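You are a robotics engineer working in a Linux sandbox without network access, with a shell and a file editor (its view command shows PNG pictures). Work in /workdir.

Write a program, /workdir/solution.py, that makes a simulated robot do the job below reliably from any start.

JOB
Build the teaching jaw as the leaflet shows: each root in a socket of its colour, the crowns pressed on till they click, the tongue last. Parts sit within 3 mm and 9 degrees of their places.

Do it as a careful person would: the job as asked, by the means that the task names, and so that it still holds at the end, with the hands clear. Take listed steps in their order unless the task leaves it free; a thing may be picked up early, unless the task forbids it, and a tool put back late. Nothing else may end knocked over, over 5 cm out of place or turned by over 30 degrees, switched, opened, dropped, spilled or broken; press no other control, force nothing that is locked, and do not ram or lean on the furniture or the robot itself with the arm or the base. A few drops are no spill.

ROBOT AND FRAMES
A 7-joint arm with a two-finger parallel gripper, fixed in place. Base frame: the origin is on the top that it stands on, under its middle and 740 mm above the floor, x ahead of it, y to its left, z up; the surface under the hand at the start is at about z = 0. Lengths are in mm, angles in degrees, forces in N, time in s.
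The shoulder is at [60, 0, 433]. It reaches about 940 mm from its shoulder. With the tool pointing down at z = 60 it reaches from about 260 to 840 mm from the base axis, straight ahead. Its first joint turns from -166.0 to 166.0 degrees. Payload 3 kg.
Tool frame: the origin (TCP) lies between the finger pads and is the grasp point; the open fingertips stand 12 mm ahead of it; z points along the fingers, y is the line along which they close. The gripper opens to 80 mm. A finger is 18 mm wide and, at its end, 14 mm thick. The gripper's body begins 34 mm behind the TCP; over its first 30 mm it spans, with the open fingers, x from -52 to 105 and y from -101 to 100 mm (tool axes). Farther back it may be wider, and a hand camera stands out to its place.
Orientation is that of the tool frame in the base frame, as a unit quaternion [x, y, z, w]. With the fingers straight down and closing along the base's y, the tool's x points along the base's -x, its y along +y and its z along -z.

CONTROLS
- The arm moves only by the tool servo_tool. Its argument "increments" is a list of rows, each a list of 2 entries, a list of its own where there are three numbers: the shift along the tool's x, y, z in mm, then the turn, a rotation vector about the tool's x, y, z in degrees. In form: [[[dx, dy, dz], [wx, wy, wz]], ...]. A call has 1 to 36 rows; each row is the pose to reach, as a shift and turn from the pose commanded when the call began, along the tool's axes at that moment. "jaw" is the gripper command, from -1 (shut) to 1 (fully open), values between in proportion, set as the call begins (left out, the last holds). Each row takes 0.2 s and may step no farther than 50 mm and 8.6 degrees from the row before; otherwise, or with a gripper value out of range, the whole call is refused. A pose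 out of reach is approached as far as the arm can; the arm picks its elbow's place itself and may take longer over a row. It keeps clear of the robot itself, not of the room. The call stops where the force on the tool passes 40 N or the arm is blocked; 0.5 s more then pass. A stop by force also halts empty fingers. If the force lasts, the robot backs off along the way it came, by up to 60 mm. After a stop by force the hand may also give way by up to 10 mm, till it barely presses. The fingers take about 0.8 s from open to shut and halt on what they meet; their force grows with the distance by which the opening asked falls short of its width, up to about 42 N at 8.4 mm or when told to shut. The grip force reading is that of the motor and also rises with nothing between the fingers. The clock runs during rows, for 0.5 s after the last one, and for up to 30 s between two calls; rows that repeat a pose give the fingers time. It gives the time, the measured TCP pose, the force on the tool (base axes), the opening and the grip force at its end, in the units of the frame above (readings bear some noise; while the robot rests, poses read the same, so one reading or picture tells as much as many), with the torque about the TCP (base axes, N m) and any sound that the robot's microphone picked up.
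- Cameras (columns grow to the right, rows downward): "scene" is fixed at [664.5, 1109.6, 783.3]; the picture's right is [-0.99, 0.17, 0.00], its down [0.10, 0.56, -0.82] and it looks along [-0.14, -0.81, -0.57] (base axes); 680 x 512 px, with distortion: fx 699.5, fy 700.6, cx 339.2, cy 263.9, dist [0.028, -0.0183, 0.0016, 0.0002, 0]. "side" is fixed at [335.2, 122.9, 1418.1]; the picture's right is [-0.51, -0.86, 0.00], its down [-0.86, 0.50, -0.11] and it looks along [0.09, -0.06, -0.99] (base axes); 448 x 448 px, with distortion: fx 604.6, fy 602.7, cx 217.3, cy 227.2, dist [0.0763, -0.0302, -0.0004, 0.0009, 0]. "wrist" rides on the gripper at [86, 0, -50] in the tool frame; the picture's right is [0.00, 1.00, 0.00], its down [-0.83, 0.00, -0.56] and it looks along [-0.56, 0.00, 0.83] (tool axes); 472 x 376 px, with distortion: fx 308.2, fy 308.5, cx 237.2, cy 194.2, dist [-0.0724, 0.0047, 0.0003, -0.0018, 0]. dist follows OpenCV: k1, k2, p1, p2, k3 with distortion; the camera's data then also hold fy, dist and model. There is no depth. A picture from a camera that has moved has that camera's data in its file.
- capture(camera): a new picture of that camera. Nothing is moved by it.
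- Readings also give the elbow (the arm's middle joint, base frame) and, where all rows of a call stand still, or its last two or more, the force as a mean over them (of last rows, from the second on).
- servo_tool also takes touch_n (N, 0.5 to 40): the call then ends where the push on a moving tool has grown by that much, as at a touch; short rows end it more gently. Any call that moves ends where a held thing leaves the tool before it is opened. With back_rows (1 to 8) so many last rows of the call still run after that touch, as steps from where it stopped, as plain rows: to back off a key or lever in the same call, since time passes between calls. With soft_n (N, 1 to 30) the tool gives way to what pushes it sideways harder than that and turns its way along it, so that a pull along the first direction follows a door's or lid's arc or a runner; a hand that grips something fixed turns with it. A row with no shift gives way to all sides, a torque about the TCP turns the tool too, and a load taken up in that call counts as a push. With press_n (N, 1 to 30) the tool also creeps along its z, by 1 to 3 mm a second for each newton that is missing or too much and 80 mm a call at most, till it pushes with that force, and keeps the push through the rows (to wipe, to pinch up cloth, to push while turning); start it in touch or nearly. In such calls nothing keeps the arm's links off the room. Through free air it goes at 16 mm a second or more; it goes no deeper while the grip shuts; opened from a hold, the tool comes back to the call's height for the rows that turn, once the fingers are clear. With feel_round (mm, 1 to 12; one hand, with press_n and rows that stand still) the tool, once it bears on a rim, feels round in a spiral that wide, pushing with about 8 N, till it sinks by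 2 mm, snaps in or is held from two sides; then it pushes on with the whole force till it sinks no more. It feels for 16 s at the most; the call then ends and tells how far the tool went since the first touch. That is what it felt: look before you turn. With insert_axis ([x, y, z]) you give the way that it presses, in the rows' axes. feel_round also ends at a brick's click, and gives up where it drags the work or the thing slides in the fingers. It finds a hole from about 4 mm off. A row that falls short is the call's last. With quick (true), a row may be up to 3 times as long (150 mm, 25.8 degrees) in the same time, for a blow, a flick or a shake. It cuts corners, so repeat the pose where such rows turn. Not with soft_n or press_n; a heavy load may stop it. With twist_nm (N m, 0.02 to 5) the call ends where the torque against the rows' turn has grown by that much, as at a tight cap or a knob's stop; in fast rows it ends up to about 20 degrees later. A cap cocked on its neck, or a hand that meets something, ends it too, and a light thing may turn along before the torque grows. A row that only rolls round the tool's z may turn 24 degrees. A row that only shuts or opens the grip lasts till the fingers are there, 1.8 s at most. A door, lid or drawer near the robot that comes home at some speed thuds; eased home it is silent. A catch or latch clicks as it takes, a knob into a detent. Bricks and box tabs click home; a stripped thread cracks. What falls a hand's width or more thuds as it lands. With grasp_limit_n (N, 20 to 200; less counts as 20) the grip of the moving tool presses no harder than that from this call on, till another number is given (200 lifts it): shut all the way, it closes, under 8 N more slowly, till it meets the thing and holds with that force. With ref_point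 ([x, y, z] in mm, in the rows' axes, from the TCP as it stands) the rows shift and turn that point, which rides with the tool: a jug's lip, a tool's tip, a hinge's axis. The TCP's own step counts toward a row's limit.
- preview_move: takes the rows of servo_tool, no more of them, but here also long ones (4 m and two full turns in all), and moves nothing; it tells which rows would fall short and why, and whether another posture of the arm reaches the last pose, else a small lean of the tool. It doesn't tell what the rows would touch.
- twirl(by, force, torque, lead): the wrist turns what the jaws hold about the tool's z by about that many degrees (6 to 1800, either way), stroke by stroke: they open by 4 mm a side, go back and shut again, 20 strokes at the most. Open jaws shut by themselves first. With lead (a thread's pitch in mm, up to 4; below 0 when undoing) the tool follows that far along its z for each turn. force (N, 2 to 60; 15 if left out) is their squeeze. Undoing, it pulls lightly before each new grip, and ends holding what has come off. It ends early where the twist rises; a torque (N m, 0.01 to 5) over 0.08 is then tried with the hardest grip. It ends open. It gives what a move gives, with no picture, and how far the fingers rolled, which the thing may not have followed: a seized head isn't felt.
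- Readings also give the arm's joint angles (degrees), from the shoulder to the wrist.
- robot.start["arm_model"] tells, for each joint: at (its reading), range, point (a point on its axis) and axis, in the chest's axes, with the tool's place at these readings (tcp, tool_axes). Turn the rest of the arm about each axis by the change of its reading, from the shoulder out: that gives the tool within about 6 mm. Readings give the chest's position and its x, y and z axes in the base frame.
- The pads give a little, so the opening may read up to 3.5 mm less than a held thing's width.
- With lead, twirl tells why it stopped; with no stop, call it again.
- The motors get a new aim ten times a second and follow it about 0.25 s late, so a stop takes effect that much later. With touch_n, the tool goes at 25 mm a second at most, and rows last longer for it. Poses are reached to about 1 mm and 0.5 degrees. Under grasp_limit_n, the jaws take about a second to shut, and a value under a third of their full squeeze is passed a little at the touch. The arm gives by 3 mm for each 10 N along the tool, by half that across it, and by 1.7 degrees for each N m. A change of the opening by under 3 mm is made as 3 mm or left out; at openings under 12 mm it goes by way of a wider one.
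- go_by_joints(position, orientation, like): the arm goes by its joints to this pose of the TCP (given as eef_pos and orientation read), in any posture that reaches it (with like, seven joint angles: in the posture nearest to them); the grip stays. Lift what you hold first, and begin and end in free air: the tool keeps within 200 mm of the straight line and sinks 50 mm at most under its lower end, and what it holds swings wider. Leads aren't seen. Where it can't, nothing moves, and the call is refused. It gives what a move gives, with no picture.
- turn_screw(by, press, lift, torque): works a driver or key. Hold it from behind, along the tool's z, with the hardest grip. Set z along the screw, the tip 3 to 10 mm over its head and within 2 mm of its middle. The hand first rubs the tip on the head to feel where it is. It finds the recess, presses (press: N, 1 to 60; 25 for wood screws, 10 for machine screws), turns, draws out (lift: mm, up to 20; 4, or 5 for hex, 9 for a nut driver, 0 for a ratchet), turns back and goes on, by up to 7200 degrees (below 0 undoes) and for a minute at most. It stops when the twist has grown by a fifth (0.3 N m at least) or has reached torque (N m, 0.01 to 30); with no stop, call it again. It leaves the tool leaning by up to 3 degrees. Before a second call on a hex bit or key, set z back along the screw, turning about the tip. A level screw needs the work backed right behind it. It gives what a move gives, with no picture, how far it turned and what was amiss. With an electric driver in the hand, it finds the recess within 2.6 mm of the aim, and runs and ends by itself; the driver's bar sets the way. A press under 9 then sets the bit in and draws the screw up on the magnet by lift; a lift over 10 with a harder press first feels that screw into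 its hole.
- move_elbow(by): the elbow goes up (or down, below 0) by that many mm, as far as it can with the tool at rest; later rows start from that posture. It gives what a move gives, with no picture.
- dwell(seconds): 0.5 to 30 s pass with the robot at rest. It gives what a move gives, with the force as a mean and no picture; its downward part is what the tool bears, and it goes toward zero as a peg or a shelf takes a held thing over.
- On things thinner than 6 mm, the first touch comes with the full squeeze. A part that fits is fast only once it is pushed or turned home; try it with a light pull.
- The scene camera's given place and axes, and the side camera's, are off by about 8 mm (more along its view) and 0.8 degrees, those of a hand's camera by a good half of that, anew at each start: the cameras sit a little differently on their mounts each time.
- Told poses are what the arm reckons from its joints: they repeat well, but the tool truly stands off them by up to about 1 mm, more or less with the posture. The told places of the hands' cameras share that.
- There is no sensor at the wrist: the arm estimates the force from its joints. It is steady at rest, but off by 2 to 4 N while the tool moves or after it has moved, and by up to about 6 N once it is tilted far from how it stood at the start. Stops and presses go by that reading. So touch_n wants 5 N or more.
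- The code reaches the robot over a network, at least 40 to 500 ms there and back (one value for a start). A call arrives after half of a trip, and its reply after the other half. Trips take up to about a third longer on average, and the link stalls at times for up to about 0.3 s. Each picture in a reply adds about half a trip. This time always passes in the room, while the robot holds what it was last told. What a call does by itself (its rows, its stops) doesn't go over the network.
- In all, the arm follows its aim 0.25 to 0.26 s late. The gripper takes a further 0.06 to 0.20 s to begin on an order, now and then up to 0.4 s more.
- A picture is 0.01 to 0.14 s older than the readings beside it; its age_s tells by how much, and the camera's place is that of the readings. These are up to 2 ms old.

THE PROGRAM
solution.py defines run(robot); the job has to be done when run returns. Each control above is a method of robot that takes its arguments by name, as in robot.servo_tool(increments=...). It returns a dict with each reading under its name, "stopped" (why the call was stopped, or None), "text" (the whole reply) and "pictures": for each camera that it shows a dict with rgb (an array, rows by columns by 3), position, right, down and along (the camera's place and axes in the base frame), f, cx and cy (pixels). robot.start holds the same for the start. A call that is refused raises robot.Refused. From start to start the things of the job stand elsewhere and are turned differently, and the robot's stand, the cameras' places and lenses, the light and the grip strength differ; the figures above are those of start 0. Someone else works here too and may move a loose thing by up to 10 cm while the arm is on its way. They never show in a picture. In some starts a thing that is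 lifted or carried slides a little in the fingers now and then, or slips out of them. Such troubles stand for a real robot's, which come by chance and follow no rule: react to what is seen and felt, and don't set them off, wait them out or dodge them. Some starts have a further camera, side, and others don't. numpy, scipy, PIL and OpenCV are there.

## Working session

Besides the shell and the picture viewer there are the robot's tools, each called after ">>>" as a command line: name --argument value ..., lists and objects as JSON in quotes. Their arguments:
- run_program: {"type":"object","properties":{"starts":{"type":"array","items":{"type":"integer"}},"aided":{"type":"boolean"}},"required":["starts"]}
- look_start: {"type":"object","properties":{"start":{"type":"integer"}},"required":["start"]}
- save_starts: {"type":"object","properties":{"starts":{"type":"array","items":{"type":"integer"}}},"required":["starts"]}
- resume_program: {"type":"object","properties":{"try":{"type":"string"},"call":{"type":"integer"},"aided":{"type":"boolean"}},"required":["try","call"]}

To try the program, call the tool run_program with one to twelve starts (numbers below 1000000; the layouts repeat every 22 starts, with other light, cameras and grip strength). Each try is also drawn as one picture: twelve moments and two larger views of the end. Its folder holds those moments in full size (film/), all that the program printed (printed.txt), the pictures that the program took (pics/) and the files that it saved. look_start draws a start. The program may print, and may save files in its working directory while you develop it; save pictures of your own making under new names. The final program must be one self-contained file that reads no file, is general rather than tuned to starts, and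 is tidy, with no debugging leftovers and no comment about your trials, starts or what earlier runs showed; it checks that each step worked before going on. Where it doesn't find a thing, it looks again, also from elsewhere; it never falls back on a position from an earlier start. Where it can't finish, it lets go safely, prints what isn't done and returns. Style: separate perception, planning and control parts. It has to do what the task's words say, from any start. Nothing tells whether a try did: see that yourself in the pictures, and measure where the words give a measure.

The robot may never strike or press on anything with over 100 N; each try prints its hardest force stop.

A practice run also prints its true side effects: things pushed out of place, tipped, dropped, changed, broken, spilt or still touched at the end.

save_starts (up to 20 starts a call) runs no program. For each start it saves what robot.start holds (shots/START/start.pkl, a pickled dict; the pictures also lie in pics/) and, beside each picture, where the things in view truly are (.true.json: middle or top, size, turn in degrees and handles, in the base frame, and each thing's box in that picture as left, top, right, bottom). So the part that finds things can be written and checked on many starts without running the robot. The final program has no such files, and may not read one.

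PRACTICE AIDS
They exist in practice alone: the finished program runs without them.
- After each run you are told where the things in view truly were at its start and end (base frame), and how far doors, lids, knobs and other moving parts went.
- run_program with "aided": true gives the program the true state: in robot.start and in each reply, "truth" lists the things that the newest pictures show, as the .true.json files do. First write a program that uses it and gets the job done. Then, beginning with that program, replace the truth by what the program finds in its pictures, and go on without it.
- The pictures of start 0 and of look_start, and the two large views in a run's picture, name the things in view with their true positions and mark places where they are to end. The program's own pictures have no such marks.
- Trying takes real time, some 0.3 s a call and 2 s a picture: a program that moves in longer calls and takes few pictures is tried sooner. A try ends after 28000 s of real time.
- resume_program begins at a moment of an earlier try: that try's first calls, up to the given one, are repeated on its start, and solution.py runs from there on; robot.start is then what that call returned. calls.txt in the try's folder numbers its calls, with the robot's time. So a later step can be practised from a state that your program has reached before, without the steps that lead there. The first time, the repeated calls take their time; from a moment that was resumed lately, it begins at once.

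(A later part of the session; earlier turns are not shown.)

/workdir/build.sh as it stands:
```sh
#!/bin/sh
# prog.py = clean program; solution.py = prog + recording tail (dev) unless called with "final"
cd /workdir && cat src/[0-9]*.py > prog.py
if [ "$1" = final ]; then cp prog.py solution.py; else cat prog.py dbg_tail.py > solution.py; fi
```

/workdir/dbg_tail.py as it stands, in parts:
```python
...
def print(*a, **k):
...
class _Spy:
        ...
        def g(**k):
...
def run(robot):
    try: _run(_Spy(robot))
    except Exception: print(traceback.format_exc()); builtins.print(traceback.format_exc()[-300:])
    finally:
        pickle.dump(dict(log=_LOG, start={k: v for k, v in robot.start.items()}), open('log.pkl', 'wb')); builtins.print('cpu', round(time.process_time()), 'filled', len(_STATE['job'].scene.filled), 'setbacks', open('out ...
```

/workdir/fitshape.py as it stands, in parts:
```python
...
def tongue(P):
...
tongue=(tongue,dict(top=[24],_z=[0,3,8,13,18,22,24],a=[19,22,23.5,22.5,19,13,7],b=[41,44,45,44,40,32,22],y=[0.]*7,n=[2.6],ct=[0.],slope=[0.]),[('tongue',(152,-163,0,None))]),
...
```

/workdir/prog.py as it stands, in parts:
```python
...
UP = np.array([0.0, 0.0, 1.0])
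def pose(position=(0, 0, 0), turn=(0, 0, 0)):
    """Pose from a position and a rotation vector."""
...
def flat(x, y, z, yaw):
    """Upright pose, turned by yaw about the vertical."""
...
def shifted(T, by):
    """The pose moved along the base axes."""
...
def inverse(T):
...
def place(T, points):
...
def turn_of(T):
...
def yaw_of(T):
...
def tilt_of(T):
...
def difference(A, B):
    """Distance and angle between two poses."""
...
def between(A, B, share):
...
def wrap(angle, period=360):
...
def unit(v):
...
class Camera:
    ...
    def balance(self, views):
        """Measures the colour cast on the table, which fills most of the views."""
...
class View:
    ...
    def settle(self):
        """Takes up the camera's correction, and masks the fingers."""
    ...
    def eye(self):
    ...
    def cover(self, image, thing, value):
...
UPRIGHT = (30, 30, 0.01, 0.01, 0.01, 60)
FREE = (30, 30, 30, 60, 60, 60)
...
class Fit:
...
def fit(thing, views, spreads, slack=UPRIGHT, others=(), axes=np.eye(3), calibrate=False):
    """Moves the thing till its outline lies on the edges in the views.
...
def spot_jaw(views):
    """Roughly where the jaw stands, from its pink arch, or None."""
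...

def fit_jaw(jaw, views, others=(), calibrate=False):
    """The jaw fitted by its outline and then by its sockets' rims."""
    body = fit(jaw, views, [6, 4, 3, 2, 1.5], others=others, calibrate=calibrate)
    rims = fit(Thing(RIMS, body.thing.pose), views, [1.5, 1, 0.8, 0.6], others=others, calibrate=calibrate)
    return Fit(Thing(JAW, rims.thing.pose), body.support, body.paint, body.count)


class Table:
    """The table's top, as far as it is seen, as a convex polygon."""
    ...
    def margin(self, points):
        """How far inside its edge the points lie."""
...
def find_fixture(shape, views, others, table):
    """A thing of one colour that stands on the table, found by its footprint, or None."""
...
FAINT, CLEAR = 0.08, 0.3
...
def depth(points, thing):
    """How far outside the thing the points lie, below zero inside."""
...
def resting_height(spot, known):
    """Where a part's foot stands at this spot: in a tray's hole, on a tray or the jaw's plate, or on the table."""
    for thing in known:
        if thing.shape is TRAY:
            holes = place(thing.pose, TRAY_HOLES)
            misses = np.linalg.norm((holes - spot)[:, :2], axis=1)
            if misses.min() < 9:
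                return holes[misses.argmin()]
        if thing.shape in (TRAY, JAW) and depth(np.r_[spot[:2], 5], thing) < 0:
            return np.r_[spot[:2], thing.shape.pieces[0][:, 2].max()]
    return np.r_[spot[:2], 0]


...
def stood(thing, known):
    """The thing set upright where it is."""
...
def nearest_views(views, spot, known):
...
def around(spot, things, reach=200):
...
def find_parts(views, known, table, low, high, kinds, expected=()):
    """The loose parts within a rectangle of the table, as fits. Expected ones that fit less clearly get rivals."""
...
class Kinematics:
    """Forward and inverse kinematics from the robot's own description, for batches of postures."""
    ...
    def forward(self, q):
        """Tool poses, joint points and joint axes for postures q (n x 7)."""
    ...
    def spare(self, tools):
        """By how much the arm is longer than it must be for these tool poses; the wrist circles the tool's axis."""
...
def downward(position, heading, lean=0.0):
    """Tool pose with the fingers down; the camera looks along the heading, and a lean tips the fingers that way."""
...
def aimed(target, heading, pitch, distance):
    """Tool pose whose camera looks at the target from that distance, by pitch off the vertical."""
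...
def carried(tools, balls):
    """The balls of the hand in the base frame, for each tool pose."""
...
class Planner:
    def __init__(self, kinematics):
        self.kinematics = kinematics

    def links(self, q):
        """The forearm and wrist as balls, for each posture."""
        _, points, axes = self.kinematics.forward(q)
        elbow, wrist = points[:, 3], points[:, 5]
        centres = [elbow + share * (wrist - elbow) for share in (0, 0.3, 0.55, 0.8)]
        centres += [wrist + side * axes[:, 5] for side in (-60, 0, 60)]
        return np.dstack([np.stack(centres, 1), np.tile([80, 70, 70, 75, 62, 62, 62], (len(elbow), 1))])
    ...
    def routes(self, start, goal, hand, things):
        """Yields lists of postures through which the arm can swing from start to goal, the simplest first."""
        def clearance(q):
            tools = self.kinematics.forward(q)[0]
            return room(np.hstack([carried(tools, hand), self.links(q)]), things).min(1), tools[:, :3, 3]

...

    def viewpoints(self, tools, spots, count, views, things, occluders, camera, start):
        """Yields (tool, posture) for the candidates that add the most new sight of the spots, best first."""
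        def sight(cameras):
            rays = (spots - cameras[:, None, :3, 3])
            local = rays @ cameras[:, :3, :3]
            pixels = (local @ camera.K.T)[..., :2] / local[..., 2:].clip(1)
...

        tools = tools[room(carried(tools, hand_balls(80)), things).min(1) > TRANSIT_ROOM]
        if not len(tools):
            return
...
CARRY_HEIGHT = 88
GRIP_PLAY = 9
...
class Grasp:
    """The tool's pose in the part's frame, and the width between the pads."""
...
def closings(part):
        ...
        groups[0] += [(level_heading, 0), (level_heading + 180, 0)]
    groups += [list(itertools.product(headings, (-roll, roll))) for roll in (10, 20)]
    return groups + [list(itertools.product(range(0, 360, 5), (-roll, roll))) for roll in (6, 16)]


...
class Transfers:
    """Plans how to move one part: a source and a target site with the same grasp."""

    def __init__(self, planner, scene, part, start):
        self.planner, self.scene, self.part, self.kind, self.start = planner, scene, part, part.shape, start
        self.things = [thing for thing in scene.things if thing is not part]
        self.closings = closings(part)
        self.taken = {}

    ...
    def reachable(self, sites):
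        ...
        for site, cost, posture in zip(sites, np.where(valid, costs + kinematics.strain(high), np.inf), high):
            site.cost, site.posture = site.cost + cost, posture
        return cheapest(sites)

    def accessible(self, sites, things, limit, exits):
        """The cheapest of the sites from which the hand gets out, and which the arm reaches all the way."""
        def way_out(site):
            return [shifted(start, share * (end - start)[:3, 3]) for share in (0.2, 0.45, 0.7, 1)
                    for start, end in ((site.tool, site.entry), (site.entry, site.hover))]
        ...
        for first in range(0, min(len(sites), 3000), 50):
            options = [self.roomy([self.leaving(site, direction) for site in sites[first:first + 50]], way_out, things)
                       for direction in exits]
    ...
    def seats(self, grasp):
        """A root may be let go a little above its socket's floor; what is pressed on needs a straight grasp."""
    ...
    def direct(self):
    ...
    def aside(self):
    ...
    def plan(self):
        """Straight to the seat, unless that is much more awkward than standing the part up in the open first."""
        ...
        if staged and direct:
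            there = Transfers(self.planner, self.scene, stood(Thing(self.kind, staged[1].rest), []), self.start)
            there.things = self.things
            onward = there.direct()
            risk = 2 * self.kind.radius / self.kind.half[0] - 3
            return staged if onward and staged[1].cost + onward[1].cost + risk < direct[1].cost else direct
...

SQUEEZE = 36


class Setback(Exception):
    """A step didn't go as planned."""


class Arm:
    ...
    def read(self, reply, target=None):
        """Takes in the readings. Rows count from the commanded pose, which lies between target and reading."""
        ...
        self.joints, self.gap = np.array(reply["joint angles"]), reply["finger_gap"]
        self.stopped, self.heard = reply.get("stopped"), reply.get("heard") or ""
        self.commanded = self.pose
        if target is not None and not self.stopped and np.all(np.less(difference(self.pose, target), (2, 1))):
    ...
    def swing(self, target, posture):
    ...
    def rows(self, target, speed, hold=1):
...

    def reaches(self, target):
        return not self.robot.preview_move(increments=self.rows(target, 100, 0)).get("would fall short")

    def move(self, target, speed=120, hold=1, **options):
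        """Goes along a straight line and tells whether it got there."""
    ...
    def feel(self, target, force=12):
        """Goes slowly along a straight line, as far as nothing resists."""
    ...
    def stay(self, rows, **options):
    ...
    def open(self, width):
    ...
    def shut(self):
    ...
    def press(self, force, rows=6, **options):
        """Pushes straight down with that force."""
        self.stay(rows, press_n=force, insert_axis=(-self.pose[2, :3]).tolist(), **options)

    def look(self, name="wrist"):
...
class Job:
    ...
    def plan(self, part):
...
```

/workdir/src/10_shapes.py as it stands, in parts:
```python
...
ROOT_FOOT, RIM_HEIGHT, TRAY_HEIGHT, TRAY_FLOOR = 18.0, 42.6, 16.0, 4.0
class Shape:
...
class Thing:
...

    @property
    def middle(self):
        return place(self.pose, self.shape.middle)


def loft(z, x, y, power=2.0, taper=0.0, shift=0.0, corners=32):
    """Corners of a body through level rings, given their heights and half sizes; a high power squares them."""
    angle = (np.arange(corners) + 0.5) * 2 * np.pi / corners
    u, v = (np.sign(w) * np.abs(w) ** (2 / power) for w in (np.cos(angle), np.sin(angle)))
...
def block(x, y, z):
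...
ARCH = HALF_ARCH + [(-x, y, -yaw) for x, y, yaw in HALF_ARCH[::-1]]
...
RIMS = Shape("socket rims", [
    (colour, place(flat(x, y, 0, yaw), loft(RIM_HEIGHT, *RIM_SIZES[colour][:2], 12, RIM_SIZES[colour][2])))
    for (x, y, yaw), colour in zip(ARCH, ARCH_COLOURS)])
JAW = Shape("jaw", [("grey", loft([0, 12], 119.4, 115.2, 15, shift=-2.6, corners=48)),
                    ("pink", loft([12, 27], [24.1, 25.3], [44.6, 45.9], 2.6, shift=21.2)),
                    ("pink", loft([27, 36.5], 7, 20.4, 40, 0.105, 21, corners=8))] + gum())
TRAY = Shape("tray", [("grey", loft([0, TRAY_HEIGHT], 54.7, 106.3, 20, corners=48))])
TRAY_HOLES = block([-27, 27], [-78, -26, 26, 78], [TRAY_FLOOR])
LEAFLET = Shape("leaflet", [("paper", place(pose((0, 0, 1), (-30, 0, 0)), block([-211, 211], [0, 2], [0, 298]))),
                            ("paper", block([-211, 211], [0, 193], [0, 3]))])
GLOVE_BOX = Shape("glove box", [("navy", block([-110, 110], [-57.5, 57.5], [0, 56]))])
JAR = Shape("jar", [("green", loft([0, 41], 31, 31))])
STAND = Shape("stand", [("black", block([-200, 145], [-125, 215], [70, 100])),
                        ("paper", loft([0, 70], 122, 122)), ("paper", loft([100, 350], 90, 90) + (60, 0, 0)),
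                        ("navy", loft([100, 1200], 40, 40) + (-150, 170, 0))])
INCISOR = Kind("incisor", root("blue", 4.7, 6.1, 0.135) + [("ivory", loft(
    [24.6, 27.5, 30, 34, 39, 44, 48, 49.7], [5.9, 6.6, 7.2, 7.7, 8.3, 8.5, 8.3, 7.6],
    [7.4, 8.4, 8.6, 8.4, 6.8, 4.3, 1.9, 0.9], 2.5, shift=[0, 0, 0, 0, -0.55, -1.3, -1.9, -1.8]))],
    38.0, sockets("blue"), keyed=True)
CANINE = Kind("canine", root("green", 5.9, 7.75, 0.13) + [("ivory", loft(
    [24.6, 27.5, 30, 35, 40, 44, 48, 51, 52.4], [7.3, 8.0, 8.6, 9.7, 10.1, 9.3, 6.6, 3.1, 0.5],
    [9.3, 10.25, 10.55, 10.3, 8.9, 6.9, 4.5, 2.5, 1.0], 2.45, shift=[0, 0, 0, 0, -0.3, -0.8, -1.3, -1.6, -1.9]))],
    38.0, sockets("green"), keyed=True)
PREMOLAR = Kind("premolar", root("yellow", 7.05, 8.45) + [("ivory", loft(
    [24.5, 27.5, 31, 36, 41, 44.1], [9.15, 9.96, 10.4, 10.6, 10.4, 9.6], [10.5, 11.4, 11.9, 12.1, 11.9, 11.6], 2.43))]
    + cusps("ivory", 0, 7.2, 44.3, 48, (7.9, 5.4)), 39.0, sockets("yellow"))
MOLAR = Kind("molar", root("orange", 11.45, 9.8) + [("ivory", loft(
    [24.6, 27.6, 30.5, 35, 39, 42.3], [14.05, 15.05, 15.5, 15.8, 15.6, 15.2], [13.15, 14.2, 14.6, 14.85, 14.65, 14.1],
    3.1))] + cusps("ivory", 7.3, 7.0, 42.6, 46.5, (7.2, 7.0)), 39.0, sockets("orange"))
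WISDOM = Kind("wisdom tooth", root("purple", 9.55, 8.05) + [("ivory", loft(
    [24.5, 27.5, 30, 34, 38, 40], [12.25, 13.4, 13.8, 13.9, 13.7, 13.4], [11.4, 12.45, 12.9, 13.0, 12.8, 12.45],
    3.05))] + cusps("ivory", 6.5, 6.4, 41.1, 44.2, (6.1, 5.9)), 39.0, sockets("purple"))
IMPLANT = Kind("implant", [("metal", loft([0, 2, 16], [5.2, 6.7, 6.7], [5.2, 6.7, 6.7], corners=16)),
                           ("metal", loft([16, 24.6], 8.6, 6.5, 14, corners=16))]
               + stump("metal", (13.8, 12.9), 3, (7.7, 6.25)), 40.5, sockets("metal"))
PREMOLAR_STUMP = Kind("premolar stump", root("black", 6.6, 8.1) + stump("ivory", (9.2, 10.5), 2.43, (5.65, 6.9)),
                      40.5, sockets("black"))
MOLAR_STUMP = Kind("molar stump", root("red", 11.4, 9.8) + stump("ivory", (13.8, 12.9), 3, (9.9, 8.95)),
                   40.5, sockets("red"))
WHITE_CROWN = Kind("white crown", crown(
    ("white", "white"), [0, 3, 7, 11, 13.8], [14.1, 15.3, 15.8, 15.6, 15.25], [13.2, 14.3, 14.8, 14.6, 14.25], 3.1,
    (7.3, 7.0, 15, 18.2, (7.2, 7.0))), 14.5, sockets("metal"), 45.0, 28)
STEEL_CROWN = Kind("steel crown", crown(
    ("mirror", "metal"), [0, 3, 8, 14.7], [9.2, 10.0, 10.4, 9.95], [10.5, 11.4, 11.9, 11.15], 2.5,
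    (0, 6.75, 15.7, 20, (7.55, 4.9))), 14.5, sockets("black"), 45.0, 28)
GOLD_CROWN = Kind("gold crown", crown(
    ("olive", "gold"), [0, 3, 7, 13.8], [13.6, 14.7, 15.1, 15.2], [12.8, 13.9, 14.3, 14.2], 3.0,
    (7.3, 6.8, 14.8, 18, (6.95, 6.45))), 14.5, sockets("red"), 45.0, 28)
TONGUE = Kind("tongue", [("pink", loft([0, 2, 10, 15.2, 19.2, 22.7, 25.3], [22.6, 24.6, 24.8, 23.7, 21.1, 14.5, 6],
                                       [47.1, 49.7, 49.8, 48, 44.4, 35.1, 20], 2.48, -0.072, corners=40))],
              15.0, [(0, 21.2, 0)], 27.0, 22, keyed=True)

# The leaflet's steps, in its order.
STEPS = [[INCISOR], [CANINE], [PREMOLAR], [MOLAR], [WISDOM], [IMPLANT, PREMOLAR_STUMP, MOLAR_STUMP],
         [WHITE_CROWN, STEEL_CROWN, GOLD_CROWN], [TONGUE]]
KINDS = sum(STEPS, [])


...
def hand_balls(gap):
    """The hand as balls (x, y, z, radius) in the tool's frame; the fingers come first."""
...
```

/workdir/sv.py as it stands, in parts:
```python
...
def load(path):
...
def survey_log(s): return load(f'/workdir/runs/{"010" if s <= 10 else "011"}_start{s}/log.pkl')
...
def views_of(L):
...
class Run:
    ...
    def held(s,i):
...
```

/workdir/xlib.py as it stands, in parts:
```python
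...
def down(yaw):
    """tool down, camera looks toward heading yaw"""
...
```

```bash
cd /workdir && python - <<'EOF'
import re
def sub(path, old, new):
    s=open(path).read(); assert s.count(old)==1,(path,old,s.count(old)); open(path,'w').write(s.replace(old,new))
sub('src/10_shapes.py','''# The leaflet's steps, in its order.
STEPS = [[INCISOR], [CANINE], [PREMOLAR], [MOLAR], [WISDOM], [IMPLANT, PREMOLAR_STUMP, MOLAR_STUMP],
         [WHITE_CROWN, STEEL_CROWN, GOLD_CROWN], [TONGUE]]
KINDS = sum(STEPS, [])
''','''# The leaflet's steps, in three stages: the roots, the crowns and the tongue.
STAGES = [[[INCISOR], [CANINE], [PREMOLAR], [MOLAR], [WISDOM], [IMPLANT, PREMOLAR_STUMP, MOLAR_STUMP]],
          [[WHITE_CROWN, STEEL_CROWN, GOLD_CROWN]],
          [[TONGUE]]]
KINDS = [kind for stage in STAGES for step in stage for kind in step]
CROWN_OF = {IMPLANT: WHITE_CROWN, PREMOLAR_STUMP: STEEL_CROWN, MOLAR_STUMP: GOLD_CROWN}
''')
sub('src/22_find.py','''def fit_jaw(jaw, views, others=(), calibrate=False):
    """The jaw fitted by its outline and then by its sockets' rims."""
    body = fit(jaw, views, [6, 4, 3, 2, 1.5], others=others, calibrate=calibrate)
    rims = fit(Thing(RIMS, body.thing.pose), views, [1.5, 1, 0.8, 0.6], others=others, calibrate=calibrate)
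    return Fit(Thing(JAW, rims.thing.pose), body.support, body.paint, body.count)
''','''def fit_jaw(jaw, views, others=(), calibrate=False, slack=UPRIGHT):
    """The jaw fitted by its outline and then by its sockets' rims."""
    body = fit(jaw, views, [6, 4, 3, 2, 1.5, 1], slack, others, calibrate=calibrate)
    rims = fit(Thing(RIMS, body.thing.pose), views, [1.5, 1, 0.8, 0.6], (1, 1, 0.01, 0.01, 0.01, 0.3), others,
               calibrate=calibrate)
    count = body.count + rims.count
    support = (body.support * body.count + rims.support * rims.count) / max(count, 1)
    return Fit(Thing(JAW, (rims if rims.count > 60 else body).thing.pose), support, body.paint, count)
''')
sub('src/23_parts.py','''    """Where a part's foot stands at this spot: in a tray's hole, on a tray or the jaw's plate, or on the table."""
    for thing in known:
        if thing.shape is TRAY:
            holes = place(thing.pose, TRAY_HOLES)
            misses = np.linalg.norm((holes - spot)[:, :2], axis=1)
            if misses.min() < 9:
                return holes[misses.argmin()]
        if thing.shape in (TRAY, JAW) and depth(np.r_[spot[:2], 5], thing) < 0:
            return np.r_[spot[:2], thing.shape.pieces[0][:, 2].max()]
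    return np.r_[spot[:2], 0]
''','''    """Where a part's foot stands at this spot: in a hole or socket, on a tray or the jaw's plate, or on the table."""
    for thing in known:
        if thing.shape in HOLES and depth(np.r_[spot[:2], 5], thing) < 0:
            holes = place(thing.pose, HOLES[thing.shape])
            misses = np.linalg.norm((holes - spot)[:, :2], axis=1)
            return holes[misses.argmin()] if misses.min() < 9 else np.r_[spot[:2], thing.shape.pieces[0][:, 2].max()]
    return np.r_[spot[:2], 0]
''')
sub('src/10_shapes.py','''TRAY_HOLES = block([-27, 27], [-78, -26, 26, 78], [TRAY_FLOOR])
''','''HOLES = {TRAY: block([-27, 27], [-78, -26, 26, 78], [TRAY_FLOOR]), JAW: [(x, y, ROOT_FOOT) for x, y, _ in ARCH]}
''')
sub('src/32_grasp.py','''    @property
    def tool(self):
        return self.rest @ self.grasp.pose
''','''    @property
    def tool(self):
        return self.rest @ self.grasp.pose

    def way_out(self, tool):
        """The entry and the hover for a tool pose that has been corrected a little."""
        return [shifted(tool, (stop - self.tool)[:3, 3]) for stop in (self.entry, self.hover)]
''')
sub('src/32_grasp.py','''for roll in (10, 20)]''','''for roll in (10, 20, 30)]''')
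sub('src/32_grasp.py','''    def __init__(self, planner, scene, part, start):
        self.planner, self.scene, self.part, self.kind, self.start = planner, scene, part, part.shape, start
        self.things = [thing for thing in scene.things if thing is not part]
''','''    def __init__(self, planner, scene, part, start, without=None):
        self.planner, self.scene, self.part, self.kind, self.start = planner, scene, part, part.shape, start
        self.things = [thing for thing in scene.things if thing not in (part, without)]
''')
sub('src/32_grasp.py','''            site.cost, site.posture = site.cost + cost, posture
''','''            site.cost, site.posture = site.cost + cost + 4 * self.planner.failures_at(site.tool), posture
''')
sub('src/32_grasp.py','''            there = Transfers(self.planner, self.scene, stood(Thing(self.kind, staged[1].rest), []), self.start)
            there.things = self.things
            onward = there.direct()
''','''            there = stood(Thing(self.kind, staged[1].rest), [])
            onward = Transfers(self.planner, self.scene, there, self.start, self.part).direct()
''')
sub('src/32_grasp.py','''        def way_out(site):
            return [shifted(start''','''        def path(site):
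            return [shifted(start''')
sub('src/32_grasp.py','''sites[first:first + 50]], way_out, things)''','''sites[first:first + 50]], path, things)''')
sub('src/31_plan.py','''        self.kinematics = kinematics

''','''        self.kinematics = kinematics
        self.failed = []

    def failures_at(self, tool):
        """How often something has gone wrong with the tool at about this pose."""
        return sum(np.less(difference(tool, other), (12, 12)).all() for other in self.failed)

''')
sub('src/40_arm.py','''    def reaches(self, target):
        return not self.robot.preview_move(increments=self.rows(target, 100, 0)).get("would fall short")

''','')
sub('src/40_arm.py','''        """Pushes straight down with that force."""
        self.stay(rows, press_n=force, insert_axis=(-self.pose[2, :3]).tolist(), **options)
''','''        """Pushes straight down with that force, eases off again, and tells whether something clicked."""
        self.stay(rows, press_n=force, insert_axis=(-self.pose[2, :3]).tolist(), **options)
        clicked = self.clicked
        if not self.stopped:
            self.commanded = shifted(self.pose, -GIVE * max(self.force[2], 0) * UP)
            self.move(self.pose, 25)
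        return clicked or self.clicked
''')
sub('src/40_arm.py','''        self.stopped, self.heard = reply.get("stopped"), reply.get("heard") or ""
''','''        self.force, self.stopped = reply["ft_force"], reply.get("stopped")
        self.clicked = any(sound in (reply.get("heard") or "") for sound in ("snap", "click"))
''')
sub('src/40_arm.py','''SQUEEZE = 36


class Setback(Exception):
    """A step didn't go as planned."""
''','''SQUEEZE = 36
GIVE = 0.3  # mm by which the arm gives for each newton along the tool
''')
EOF
cat > src/24_scene.py <<'EOF'


# ======================================================================================
# Perception: what is known of the table, and of the part in the fingers
# ======================================================================================

class Scene:
    def __init__(self):
        self.stand = Thing(STAND, np.eye(4))
        self.jaw = self.table = None
        self.jaw_support = 0.0
        self.fixtures = []
        self.sightings = []
        self.filled = set()

    def seat(self, kind, number):
        return self.jaw.pose @ kind.seats[number]

    def open_seats(self, kind):
        return [number for number in range(len(kind.seats)) if (kind, number) not in self.filled]

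    def loose(self, kind):
        """The surest sightings of a kind, as many as it has parts still to be fitted."""
        own = sorted((found for found in self.sightings if found.thing.shape is kind), key=lambda found: -found.score)
        return [found.thing for found in own[:len(self.open_seats(kind))]]

    def lacks(self, kind):
        return len(self.loose(kind)) < len(self.open_seats(kind))

    def seated(self, but=None):
        return [Thing(kind, self.seat(kind, number)) for kind, number in self.filled - {but}]

    @property
    def standing(self):
        return [self.stand, *filter(None, [self.jaw]), *self.fixtures, *self.seated()]

    @property
    def parts(self):
        return [part for kind in KINDS for part in self.loose(kind)]

    @property
    def things(self):
        return self.standing + self.parts

    def things_but(self, thing):
        return [other for other in self.things if other is not thing]

    @property
    def wanted(self):
        return [kind for kind in KINDS if self.open_seats(kind)]

    def expect(self, part):
        self.sightings.append(Fit(part, 1, 1, 100))

    def forget(self, part):
        self.sightings = [found for found in self.sightings if found.thing is not part]

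    def find_jaw(self, views, calibrate=False):
        """Finds the jaw, where it was or anywhere else in the views; tells whether it did."""
        fits = []
        for guess in filter(None, [self.jaw, spot_jaw(views)]):
            seated = [Thing(kind, guess.pose @ kind.seats[number]) for kind, number in self.filled]
            fits.append(fit_jaw(guess, views, [self.stand, *self.fixtures, *seated, *self.parts]))
        best = max(fits, key=lambda found: found.score, default=None)
        if best is None or best.score < FAINT / 2:
            return False
        self.jaw = best.thing
        best = fit_jaw(self.jaw, views, self.things_but(self.jaw), calibrate)
        self.jaw, self.jaw_support = best.thing, best.support
        return True

    def sight_jaw(self, view, held):
        """The jaw's pose as one view shows it, which takes up small errors of the arm; None if it seems moved."""
        found = fit_jaw(self.jaw, [view], self.things_but(self.jaw) + [held], slack=(4, 4, 0.01, 0.01, 0.01, 1))
        below = place(inverse(self.jaw.pose), held.middle)
        shift = np.linalg.norm(place(found.thing.pose, below) - held.middle)
        print("   jaw", f"{found.support:.2f}/{self.jaw_support:.2f} n{found.count} shift {shift:.1f}")  # DEV
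        if found.count < 40:
            return self.jaw.pose
        return found.thing.pose if shift < 2.5 and found.support > 0.7 * self.jaw_support else None

    def seating(self, kind, number, views):
        """The part that shows at a seat, or None, and whether it is home."""
        seat = self.seat(kind, number)
        others = [self.jaw, *self.fixtures, *self.seated((kind, number))]
        fits = [fit(Thing(kind, seat @ flat(0, 0, rise, 0)), views, [2, 1.5, 1], (0.7, 0.7, 3, 2, 2, 2), others)
                for rise in (0, 5, 10, 15, 20)]
        best = max(fits, key=lambda found: found.score * (1.2 if found is fits[0] else 1))
        proud = best.thing.pose[2, 3] - seat[2, 3]
        print("   seating", kind.name, number, f"{best.support:.2f} {best.paint:.2f} n{best.count} proud {proud:.1f}", turn_of(inverse(seat) @ best.thing.pose).round(1))  # DEV
        if best.support < 0.7 * self.jaw_support or best.paint < 0.3:
            return None, False
        return best.thing, abs(proud) < 2.2

    def find_fixtures(self, views):
        self.table, self.fixtures = Table(views), []
        for shape in (LEAFLET, TRAY, TRAY, GLOVE_BOX, JAR):
            self.fixtures += filter(None, [find_fixture(shape, views, self.standing, self.table)])

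    def find_all_parts(self, views):
        corners = place(self.jaw.pose, block([-560, 560], [-400, 400], [0]))[:, :2]
        self.sightings = find_parts(views, self.standing, self.table, corners.min(0), corners.max(0), self.wanted)

    def unmoved(self, views, centre, reach):
        """Whether the jaw and the trays about a spot stand as they did."""
        for thing in around(centre, [self.jaw] + [thing for thing in self.fixtures if thing.shape is TRAY], reach):
            again = fit(thing, views, [2, 1.5, 1], others=self.things_but(thing))
            print("   unmoved", thing.shape.name, f"{again.support:.2f} n{again.count}", np.round(difference(again.thing.pose, thing.pose), 1))  # DEV
            if again.count > 60 and (again.support < 0.2 or difference(again.thing.pose, thing.pose)[0] > 5):
                return False
        return True

    def update(self, views, centre, reach):
        """Takes in close views of a square of the table."""
        def in_sight(part):
            return (np.abs(part.middle - centre)[:2].max() < reach
                    and len(nearest_views(views, part.middle, self.standing)) > 1)

        expected = [found.thing for found in self.sightings if in_sight(found.thing)]
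        self.sightings = [found for found in self.sightings if found.thing not in expected]
        self.sightings += find_parts(views, self.things, self.table, centre[:2] - reach, centre[:2] + reach,
                                     self.wanted, expected)


def held_in(view, part, doubt):
    """The part as it sits in the fingers. A slide or a turn must fit better than a steady hold, unless in doubt."""
    closing = view.tool[:3, 1]
    across = unit(np.cross(closing, UP))
    axes = np.c_[across, closing, np.cross(across, closing)]

    def best(starts, slack):
        return max((fit(start, [view], [2.5, 1.5, 1, 0.7], slack, axes=axes) for start in starts),
                   key=lambda found: found.score)

    def moved(part, slide, turn):
        grip = pose(view.tool[:3, 3])
        return Thing(part.shape, grip @ pose(-slide * UP, turn) @ inverse(grip) @ part.pose)

    side = part.pose[:3, np.abs(closing @ part.pose[:3, :2]).argmax()]
    squaring = np.degrees(np.cross(side, closing) * np.sign(side @ closing))
    starts = [part] + [moved(part, 0, share * squaring) for share in (0.5, 1) if np.linalg.norm(squaring) > 4]
    steady = best(starts, (0.4, 0.4, 2, 1, 0.7, 1.5))
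    pitches = (0, -7, 7, -15, 15) if part.shape.rooted else (0,)
    loose = best([moved(steady.thing, slide, pitch * closing) for slide in (-4, 0, 4, 8) for pitch in pitches],
                 (0.8, 0.5, 3, 2, 5 if part.shape.rooted or doubt else 1, 3))
    flip = best([Thing(part.shape, steady.thing.pose @ flat(0, 0, 0, 180))], (0.4, 0.4, 2, 1, 0.7, 1.5)) if part.shape.keyed else Fit(part)  # DEV
    tell = lambda f: f"{f.score:.2f} {((f.thing.pose - part.pose)[:3, 3] @ axes).round(1)} {(turn_of(f.thing.pose @ inverse(part.pose)) @ axes).round(1)}"  # DEV
    print("   hold", tell(steady), "|", tell(loose), f"flip {flip.score:.2f}")  # DEV
    found = loose if loose.score > steady.score * (1.05 if doubt else 1.4) else steady
    return found.thing if found.score > FAINT else part
EOF
cat > src/50_job.py <<'EOF'


# ======================================================================================
# The job
# ======================================================================================

# Before the table has been seen, the hand keeps high; after that, above anything that a part could be.
UNSEEN = Thing(Shape("unseen things", [(None, block([170, 1300], [-1000, 1100], [0, 270])),
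                                       (None, block([-300, 1300], [240, 1100], [0, 270])),
                                       (None, block([-300, 1300], [-1000, -150], [0, 270]))]), np.eye(4))
LOW_THINGS = Thing(Shape("low things", [(None, block([-300, 1300], [-1000, 1100], [0, 60]))]), np.eye(4))


class Setback(Exception):
    """A step didn't go as planned."""


class Job:
    def __init__(self, robot):
        self.arm = Arm(robot)
        self.planner = Planner(Kinematics(robot.start))
        self.scene = Scene()
        self.ceiling = UNSEEN
        self.held = None
        self.way_out = []
        self.last_seen = None
        self.unfound = set()
        self.troubles = []

    # ---- getting about

    @property
    def obstacles(self):
        return self.scene.things + [self.ceiling]

    @property
    def in_hand(self):
        """The held part in the base frame; self.held has it in the tool's."""
        return Thing(self.held.shape, self.arm.pose @ self.held.pose)

    def hand(self):
        """The hand, and the part that it holds, as balls."""
        balls = hand_balls(round(self.arm.gap))
        if self.held is None:
            return balls
        corners = place(self.held.pose, self.held.shape.corners[::5])
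        return np.vstack([balls, np.c_[corners, np.ones(len(corners))]])

    def check_hold(self):
        if self.held is None:
            return
        if self.arm.stopped:
            self.arm.stay(2)
        if self.arm.gap < self.held.shape.half[:2].min() * 0.6:
            name, self.last_seen, self.held = self.held.shape.name, self.in_hand.middle * (1, 1, 0), None
            raise Setback(f"the {name} slipped out of the fingers")

    def travel(self, tool, posture):
        """Swings the arm to a pose, around the obstacles; tells whether it got there."""
        arm = self.arm
        for _ in range(3):
            start = arm.joints
            for route in itertools.islice(self.planner.routes(start, posture, self.hand(), self.obstacles), 6):
                try:
                    for stop in route:
                        arm.swing(tool if stop is route[-1] else self.planner.kinematics.forward(stop)[0][0], stop)
                        stopped = arm.stopped
                        self.check_hold()
                        if stopped:
                            print("   STOPPED", stopped)  # DEV
                            return False
                    return difference(arm.pose, tool)[0] < 5
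                except arm.robot.Refused:
                    if arm.joints is not start:
                        break
            else:
                print("   NO ROUTE", start, posture.round())  # DEV
                return False
        return False

    def enter(self, site, tool):
        """Goes down from a site's hover to the tool pose, as far as nothing resists."""
        entry, hover = self.way_out = site.way_out(tool)
        self.arm.move(hover, 60, 0)
        if np.linalg.norm((hover - entry)[:2, 3]) > 1 and not self.arm.feel(entry):
            return False
        return self.arm.feel(tool) or self.arm.feel(tool)

    def leave(self):
        """Goes back up the way the hand came down, or else straight up till it is clear of all low things."""
        arm = self.arm
        if self.way_out:
            (entry, hover), self.way_out = self.way_out, []
            if (rise := entry[2, 3] - arm.pose[2, 3]) > 1:
                arm.move(shifted(arm.commanded, rise * UP), 50, 0)
                self.check_hold()
            arm.move(hover, 80)
        else:
            balls = carried(arm.pose, self.hand())
            if (rise := CARRY_HEIGHT - (balls[:, 2] - balls[:, 3]).min()) > 10:
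                arm.move(shifted(arm.commanded, rise * UP), 80)
        self.check_hold()

    # ---- looking

    def tour(self, tools, spots, count):
        """Views of the spots from the most telling of these tool poses."""
        stops = list(self.planner.viewpoints(tools, spots, count, [], self.obstacles, self.scene.standing,
                                             self.arm.cameras["wrist"], self.arm.joints, self.hand()))
        views = []
        while stops:
            tool, posture = stops.pop(np.argmin([np.abs(q - self.arm.joints).max() for _, q in stops]))
            if self.travel(tool, posture):
                views.append(self.arm.look())
                if self.held is not None:
                    views[-1].cover(views[-1].usable, self.in_hand, 0)
        return views

    def overview(self, centre):
        spots = place(centre, block(np.arange(-500, 501, 50), np.arange(-320, 331, 50), [20]))
        spots = spots[(np.linalg.norm(spots[:, :2], axis=1) < 1000) & (depth(spots + 65 * UP, self.scene.stand) > 0)]
        places = place(centre, block(np.arange(-520, 521, 130), np.arange(-390, 391, 130), [305]))
        return self.tour(np.array([downward(at, heading) for at in places for heading in range(0, 360, 45)]), spots, 20)

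    def close_views(self, target, spots, distances, count):
        tools = [aimed(target, heading, pitch, distance) for heading in range(0, 360, 30)
                 for pitch in (15, 34, 50, 62) for distance in distances]
        return self.tour(np.array(tools), spots, count)

    def jaw_views(self, distance=235):
        jaw = self.scene.jaw.pose
        return self.close_views(place(jaw, (0, -10, 40)), place(jaw, [(x, y, 75) for x, y, _ in ARCH]), [distance], 6)

    def find_jaw(self):
        """Finds the jaw anew from close by, and gives the views of it."""
        scene = self.scene
        for distance in (235, 330, 235):
            before, views = scene.jaw.pose, self.jaw_views(distance)
            found = views and scene.find_jaw(views)
            print("   find jaw", found, np.round(difference(before, scene.jaw.pose), 1), f"{scene.jaw_support:.2f}")  # DEV
            if found and (distance < 300 or difference(before, scene.jaw.pose)[0] < 5):
                return views
        raise Setback("the jaw isn't where it was")

    def survey(self):
        """Looks over the whole table. While the jaw is empty, it also serves to calibrate the hand's camera."""
        arm, scene = self.arm, self.scene
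        if scene.jaw is None:
            wide = arm.look("scene")
            wide.camera.balance([wide])
            scene.jaw = spot_jaw([wide])
            arm.move(shifted(arm.pose, max(0, 310 - arm.pose[2, 3]) * UP))
        views = self.overview(scene.jaw.pose if scene.jaw else flat(470, 100, 0, 90))
        if not views:
            raise Setback("the arm finds no way over the table")
        arm.cameras["wrist"].balance(views)
        scene.sightings, scene.fixtures, self.unfound = [], [], set()
        if not scene.find_jaw(views, not scene.filled):
            raise Setback("the jaw isn't to be seen")
        for view in views:
            view.settle()
        scene.find_fixtures(views)
        self.ceiling = LOW_THINGS
        close = self.jaw_views()
        scene.find_jaw(views + close, not scene.filled)
        for view in views + close:
            view.settle()
        scene.find_jaw(close)
        scene.find_fixtures(views)
        scene.find_all_parts(views + close)
        print("survey", [(k.name, len(k.seats) - len(scene.loose(k))) for k in KINDS if scene.lacks(k)], [t.shape.name for t in scene.fixtures], f"{scene.jaw_support:.2f}")  # DEV

    def inspect(self, centre, reach, count):
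        """Looks closely at a square of the table."""
        target = np.r_[centre[:2], max(20, centre[2])]
        spots = target + block(*[np.linspace(-reach, reach, 5) * 0.6] * 2, [-10, 15])
        views = self.close_views(target, spots, np.array([1, 1.25, 1.7]) * max(175, 2 * reach), count)
        if not self.scene.unmoved(views, centre, reach + 30):
            self.survey()
        if views:
            self.scene.update(views, centre, reach + 30)
        return views

    def search(self, kind):
        """Looks for missing parts: about the spot where one was lost or else on the trays, then all over the table."""
        scene, lost, self.last_seen = self.scene, self.last_seen, None
        tiles = place(scene.jaw.pose, block(np.arange(-480, 481, 160), np.arange(-320, 321, 160), [20]))
        tiles = [tile for tile in tiles if scene.table.margin(tile) > 0 and depth(tile + 65 * UP, scene.stand) > -40]
        tiles.sort(key=lambda tile: np.linalg.norm(tile - (scene.jaw.middle if lost is None else lost)))
        trays = [thing.middle for thing in scene.fixtures if thing.shape is TRAY]
        for centre in trays + tiles if lost is None else [lost] + tiles[:6] + trays + tiles[6:]:
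            views = self.inspect(centre, 110, 4)
            print("   search", kind.name, centre.round(), len(views), len(scene.loose(kind)))  # DEV
            if centre is lost and depth(lost + 5 * UP, scene.jaw) < 20 and scene.lacks(kind):
                scene.filled |= {(kind, seat) for seat in scene.open_seats(kind) if scene.seating(kind, seat, views)[1]}
            if not scene.lacks(kind):
                return
        self.unfound.add(kind)

    # ---- taking a part

    def transfers(self, part, without=None):
        return Transfers(self.planner, self.scene, part, self.arm.joints, without)

    def close_up(self, part):
        """Looks closely at a part, and gives it as it really stands, with the views."""
        self.troubles.append(part.middle)
        views = self.inspect(part.middle, 40, 3)
        near = [other for other in self.scene.loose(part.shape) if np.linalg.norm(other.middle - part.middle) < 25]
        if not near:
            self.last_seen = part.middle
            raise Setback(f"the {part.shape.name} isn't where it was")
        return min(near, key=lambda other: np.linalg.norm(other.middle - part.middle)), views

    def make_room(self, part):
        """Puts aside a neighbour that leaves no way to take the part."""
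        neighbours = [other for other in around(part.middle, self.scene.parts, 90) if other is not part]
        for other in sorted(neighbours, key=lambda other: np.linalg.norm(other.middle - part.middle))[:3]:
            if self.transfers(part, other).plan():
                other, views = self.close_up(other)
                if plan := self.transfers(other).aside():
                    return self.carry(other, views, *plan)
        raise Setback(f"there is no way to take the {part.shape.name}")

    def pick(self, part, views, source):
        arm, scene, grasp, name = self.arm, self.scene, source.grasp, part.shape.name
        self.planner.failed.append(source.tool)
        if not self.travel(source.hover, source.posture):
            raise Setback(f"the arm finds no way to the {name}")
        view, others = arm.look(), around(part.middle, scene.things_but(part))
        still = fit(part, [view], [1.5, 1], (1, 1, 1, 1, 1, 2), others)
        again = fit(part, views + [view], [1, 1, 0.8], UPRIGHT if tilt_of(part.pose) < 1 else FREE, others)
        print("   hover", f"{still.support:.2f} {still.paint:.2f} {still.count}", np.round(difference(still.thing.pose, part.pose), 1), np.round(difference(again.thing.pose, part.pose), 1), f"{again.support:.2f} {again.paint:.2f}")  # DEV
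        if still.count > 30 and still.support * still.paint < 0.3 * again.support * again.paint:
            raise Setback(f"the {name} has been moved")
        arm.open(grasp.width + GRIP_PLAY)
        if not self.enter(source, again.thing.pose @ grasp.pose):
            raise Setback(f"the hand met something on its way down to the {name}")
        arm.shut()
        print("   grip", arm.gap, round(grasp.width, 1))  # DEV
        if not min(grasp.width, 2 * part.shape.half[:2].min()) * 0.75 - 2 < arm.gap < grasp.width + 3:
            raise Setback(f"the fingers didn't close on the {name}")
        self.planner.failed.pop()
        scene.forget(part)
        self.held = Thing(part.shape, inverse(grasp.pose))
        self.leave()

    # ---- putting it where it belongs

    def line_up(self, target, doubt, jaw_sure):
        """Hovers over the target and gives the tool pose that puts the part there, or None if the plan is outdated."""
        arm, scene, rest = self.arm, self.scene, target.rest
        if not self.travel(target.hover, target.posture):
            self.planner.failed.append(target.tool)
            return None
        view = arm.look()
        self.held.pose = inverse(arm.pose) @ held_in(view, self.in_hand, doubt).pose
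        if target.seat is not None:
            jaw = scene.sight_jaw(view, self.in_hand)
            if jaw is None and not jaw_sure:
                self.find_jaw()
                return None
            if jaw is not None:
                rest = jaw @ inverse(scene.jaw.pose) @ rest
        tool = rest @ inverse(self.held.pose)
        return tool if np.less(difference(tool, target.tool), (5, 5)).all() else None

    def lay(self, target, tool):
        """Lowers the part and pushes it home; tells whether it can be let go."""
        arm, kind = self.arm, self.held.shape

        def short():
            print("   short", round(arm.pose[2, 3] - tool[2, 3], 1), (arm.pose - tool)[:2, 3].round(1), arm.force, arm.clicked, (arm.stopped or "")[:40])  # DEV
            return arm.pose[2, 3] - tool[2, 3]

        self.enter(target, shifted(tool, -1.5 * UP))
        clicked = arm.clicked
        self.check_hold()
        if target.seat is None:
            return short() < 6
        if short() > 27:
            return False
        if kind.rooted:
            if short() > 12 and target.rest[2, 3] < ROOT_FOOT + 1:
                arm.press(12, 4, feel_round=4)
            return short() < 12
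        if short() > 7:
            clicked |= arm.press(kind.push, 4, feel_round=4)
        if not clicked and short() < 7:
            clicked = arm.press(kind.push, 8) or kind is not TONGUE and arm.press(30, 14)
        return clicked or -4 < short() < (4 if kind is TONGUE else 1.5)

    def release(self, target):
        """Lets go, and makes sure that a seated part is home."""
        arm, scene, kind = self.arm, self.scene, self.held.shape
        self.check_hold()
        arm.open(arm.gap + GRIP_PLAY)
        self.held = None
        self.leave()
        if target.seat is None:
            part = Thing(kind, target.rest)
            scene.expect(stood(part, []) if tilt_of(part.pose) < 40 else part)
            return
        scene.filled.add((kind, target.seat))
        if not scene.seating(kind, target.seat, [arm.look()])[1]:
            self.doubtful = True

    def deliver(self, target):
        """Takes the held part to the target. After a failure it plans anew, and in the end only puts the part down."""
        kind, to_seat, jams, jaw_sure = self.held.shape, target.seat is not None, 0, False
        for attempt in range(12):
            jaw = self.scene.jaw
            tool = self.line_up(target, jams > 0, jaw_sure)
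            jaw_sure = self.scene.jaw is not jaw and difference(self.scene.jaw.pose, jaw.pose)[0] < 2.5
            if tool is not None:
                if self.lay(target, tool):
                    return self.release(target)
                print("JAM", kind.name)  # DEV
                self.leave()
                self.planner.failed.append(target.tool)
                jams += 1
                if kind.keyed and jams == 2 and target.seat is not None:
                    self.held.pose = self.held.pose @ flat(0, 0, 0, 180)
            grasp = Grasp(inverse(self.held.pose), self.arm.gap + 1)
            target = self.transfers(self.in_hand).onward(grasp, to_seat and jams < 4 and attempt < 8)
            if target is None:
                break
            print("   replanned", tell_site(target))  # DEV
        raise Setback(f"there is no way to put the {kind.name} down")

    def carry(self, part, views, source, target):
        print(part.shape.name, part.middle.round(1), f"yaw {yaw_of(part.pose):.0f} tilt {tilt_of(part.pose):.0f}", tell_site(source, target))  # DEV
        self.pick(part, views, source)
        self.deliver(target)

    def let_go(self):
        """Frees the hand: what it holds is lowered till it is borne."""
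        arm = self.arm
        if self.held is not None:
            part, self.held = self.in_hand, None
            self.way_out = self.way_out or [arm.pose, arm.pose]
            floor = shifted(arm.pose, -place(part.pose, part.shape.corners)[:, 2].min() * UP)
            while not arm.feel(between(arm.pose, floor, min(1, 150 / difference(arm.pose, floor)[0]))):
                break
            self.last_seen = part.middle * (1, 1, 0)
        arm.open(max(arm.gap + GRIP_PLAY, 20))
        self.leave()

    # ---- the steps

    def review(self):
        """Looks at the jaw from all round. A part that isn't home is put in again; an empty seat is open again."""
        scene, self.doubtful = self.scene, False
        views = self.find_jaw()
        for kind in KINDS[::-1]:
            for seat in range(len(kind.seats)):
                if (kind, seat) not in scene.filled or (CROWN_OF.get(kind), 0) in scene.filled:
                    continue
                part, home = scene.seating(kind, seat, views)
                if home:
                    continue
                print("NOT HOME", kind.name, seat)  # DEV
                scene.filled.remove((kind, seat))
                self.last_seen = scene.seat(kind, seat)[:3, 3]
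                if part is not None and (plan := self.transfers(part).plan()):
                    self.carry(part, views, *plan)

    def fit_one(self, kinds):
        """Moves one part of these kinds: tumbled ones first, and last those that have made trouble."""
        scene = self.scene
        for kind in kinds:
            if scene.lacks(kind) and kind not in self.unfound:
                self.search(kind)
        parts = [part for kind in kinds for part in scene.loose(kind)]
        if parts:
            part, views = self.close_up(min(parts, key=lambda part: (
                sum(np.linalg.norm(part.middle - spot) < 25 for spot in self.troubles), tilt_of(part.pose) < 10,
                np.linalg.norm(part.middle - self.arm.pose[:3, 3]))))
            if plan := self.transfers(part).plan():
                self.carry(part, views, *plan)
            else:
                self.make_room(part)

    def attempt(self, action, *arguments):
        try:
            action(*arguments)
        except (Setback, self.arm.robot.Refused) as setback:
            print("SETBACK", setback)  # DEV
            self.let_go()

    def work(self, step):
        """Does one of the leaflet's steps, with tries to spare."""
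        for _ in range(4 + sum(3 * len(self.scene.open_seats(kind)) for kind in step)):
            if kinds := [kind for kind in step if kind in self.scene.wanted]:
                self.attempt(self.fit_one, kinds)
                if self.doubtful:
                    self.attempt(self.review)

    def stage(self):
        """The first stage that isn't finished, or None."""
        return next((stage for stage in STAGES if set(sum(stage, [])) & set(self.scene.wanted)), None)

    def build(self):
        finished = False
        for _ in range(len(STAGES) + 4):
            if (stage := self.stage()) is None:
                return
            if not finished:
                self.attempt(self.survey)
            if self.scene.table is not None:
                for step in stage:
                    self.work(step)
                self.attempt(self.review)
                finished = self.stage() is not stage


def run(robot):
    job = Job(robot)
    try:
        job.build()
    finally:
        job.let_go()
        for kind in job.scene.wanted:
            print(f"Not done: {len(job.scene.open_seats(kind))} x {kind.name} not fitted.")
EOF
python - <<'EOF'
def sub(path, old, new):
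    s=open(path).read(); assert s.count(old)==1,(path,old,s.count(old)); open(path,'w').write(s.replace(old,new))
sub('/workdir/src/31_plan.py','camera, start):','camera, start, hand):')
sub('/workdir/src/31_plan.py','carried(tools, hand_balls(80))','carried(tools, hand)')
sub('/workdir/src/50_job.py','''        self.troubles = []
''','''        self.troubles = []
        self.doubtful = False
''')
sub('/workdir/src/50_job.py','''            floor = shifted(arm.pose, -place(part.pose, part.shape.corners)[:, 2].min() * UP)
            while not arm.feel(between(arm.pose, floor, min(1, 150 / difference(arm.pose, floor)[0]))):
                break
''','''            arm.feel(shifted(arm.pose, -place(part.pose, part.shape.corners)[:, 2].min() * UP))
''')
open('/workdir/dbg_tail.py','a').write('''def tell_site(a, b=None):
    b = b or a; g = a.grasp; y = g.pose[:3, 1]
    return (f'lean{g.lean:.0f} askew{abs(wrap(np.degrees(np.arctan2(y[1], y[0])), 90)):.0f} roll{np.degrees(np.arcsin(y[2])):.0f} w{g.width:.1f} tcp{g.pose[:3, 3].round()} tools {180 - tilt_of(a.tool):.0f}->{180 - tilt_of(b.tool):.0f} cost{b.cost:.1f} '
            + ('SLANT ' if np.abs(a.hover - a.entry)[:2, 3].max() > 1 else '') + (f'seat{b.seat} z{b.rest[2, 3]:.0f}' if b.seat is not None else f'TABLE {b.rest[:2, 3].round()} tilt{tilt_of(b.rest):.0f}'))
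''')
open('/workdir/build.sh','w').write('''#!/bin/sh
# prog.py = clean program (lines marked "# DEV" dropped); solution.py = with DEV lines + recording tail, unless called with "final"
cd /workdir && cat src/[0-9]*.py | grep -v '# DEV$' > prog.py
if [ "$1" = final ]; then cp prog.py solution.py; else cat src/[0-9]*.py dbg_tail.py > solution.py; fi
''')
EOF
sed -i "s/'setbacks', open('out.txt').read().count('SETBACK'))/[(w, open('out.txt').read().count(w)) for w in ('SETBACK', 'JAM', 'NOT HOME')])/" dbg_tail.py
./build.sh && python -c "import solution, prog" && grep -n "seated\|TRAY_HOLES" src/*.py | head -20
```

```text
src/24_scene.py:30:    def seated(self, but=None):
src/24_scene.py:35:        return [self.stand, *filter(None, [self.jaw]), *self.fixtures, *self.seated()]
src/24_scene.py:62:            seated = [Thing(kind, guess.pose @ kind.seats[number]) for kind, number in self.filled]
src/24_scene.py:63:            fits.append(fit_jaw(guess, views, [self.stand, *self.fixtures, *seated, *self.parts]))
src/24_scene.py:85:        others = [self.jaw, *self.fixtures, *self.seated((kind, number))]
src/50_job.py:295:        """Lets go, and makes sure that a seated part is home."""
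```

```bash
cd /workdir && sed -i 's/        scene.sightings, scene.fixtures, self.unfound = \[\], \[\], set()/        self.unfound = set()/' src/50_job.py && ./build.sh && cat > t_fj.py <<'EOF'
from sv import *
for s in map(int,sys.argv[1:]):
    L=survey_log(s) if s not in (0,5,6,7,9,12,14,20,21) else load(f'runs/012_start{s}/log.pkl'); V=views_of(L); n=len(V) if s not in (0,5,6,7,9,12,14,20,21) else len(V)-6
    V[0].camera.balance(V[:n]); S=Scene(); t0=time.time()
    g=spot_jaw(V[:n]); u=fit_jaw(g,V[:n],[S.stand])
    ok=S.find_jaw(V[:n],True); a=S.jaw_support
    ref=scene(s)[2][1].pose; d1=difference(ref,S.jaw.pose)
    if n<len(V):
        for v in V: v.settle()
        S.find_jaw(V,True)
        for v in V: v.settle()
        S.find_jaw(V[n:])
    print(s,ok,f'uncal {u.score:.2f} cal {a:.2f} close {S.jaw_support:.2f}',np.round(d1,2),np.round(difference(ref,S.jaw.pose),2),f'{time.time()-t0:.0f}s',flush=True)
EOF
export OMP_NUM_THREADS=1; (python t_fj.py 0 1 2 5 9 12 16 20 21 &  python t_plan.py 19; wait)
```

```text
0 True uncal 0.11 cal 0.38 close 0.47 [0.11 0.02] [0.05 0.01] 10s
1 True uncal 0.09 cal 0.36 close 0.36 [0.04 0.02] [0.04 0.02] 4s
2 True uncal 0.10 cal 0.35 close 0.35 [0.05 0.04] [0.05 0.04] 4s
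5 True uncal 0.14 cal 0.34 close 0.42 [0.47 0.05] [0.21 0.02] 11s
9 True uncal 0.13 cal 0.35 close 0.43 [0.55 0.06] [0.28 0.  ] 11s
12 True uncal 0.12 cal 0.30 close 0.40 [0.56 0.01] [0.29 0.01] 12s
16 True uncal 0.07 cal 0.33 close 0.33 [0.04 0.  ] [0.04 0.  ] 4s
20 True uncal 0.05 cal 0.34 close 0.44 [0.26 0.01] [0.1  0.02] 10s
21 True uncal 0.06 cal 0.29 close 0.38 [0.9  0.06] [0.44 0.09] 11s
19   premolar [235. 212.  24.] tilt0 lean10 askew0 roll0 w21.1 tcp[-0.  0. 39.] tools 10->10 cost2.1 TABLE [275. 275.] tilt0 11.2s
19   molar [861. 140.  23.] tilt0 lean31 askew30 roll30 w36.1 tcp[ 4.  6. 41.] tools 31->31 cost18.7 TABLE [300. 275.] tilt0 30.7s
19   premolar stump [ 186. -146.   19.] tilt0 lean40 askew0 roll0 w11.3 tcp[-0.  0. 44.] tools 40->40 cost3.1 TABLE [ 275. -275.] tilt0 5.0s
19   steel crown [773. 431.  10.] tilt0 lean30 askew0 roll0 w20.7 tcp[ 0. -0. 18.] tools 30->30 cost4.4 TABLE [500. 475.] tilt0 4.6s
19 done 20 moves 24 99s
```

```bash
cd /workdir && python - <<'EOF'
def sub(path, old, new):
    s=open(path).read(); assert s.count(old)==1,(path,old,s.count(old)); open(path,'w').write(s.replace(old,new))
sub('src/24_scene.py','''        fits = []
        for guess in filter(None, [self.jaw, spot_jaw(views)]):
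            seated = [Thing(kind, guess.pose @ kind.seats[number]) for kind, number in self.filled]
            fits.append(fit_jaw(guess, views, [self.stand, *self.fixtures, *seated, *self.parts]))
        best = max(fits, key=lambda found: found.score, default=None)
        if best is None or best.score < FAINT / 2:
            return False
        self.jaw = best.thing
        best = fit_jaw(self.jaw, views, self.things_but(self.jaw), calibrate)
        self.jaw, self.jaw_support = best.thing, best.support
        return True
''','''        def fitted(jaw, calibrate=False):
            seated = [Thing(kind, jaw.pose @ kind.seats[number]) for kind, number in self.filled]
            return fit_jaw(jaw, views, [self.stand, *self.fixtures, *seated, *self.parts], calibrate)

        fits = [fitted(guess) for guess in (self.jaw, spot_jaw(views)) if guess]
        best = fits and fitted(max(fits, key=lambda found: found.score).thing, calibrate)
        if not best or best.score < FAINT:
            return False
        self.jaw, self.jaw_support = best.thing, best.support
        return True
''')
EOF
./build.sh && python -c "import solution, prog; print('ok')"
```

```text
ok
```

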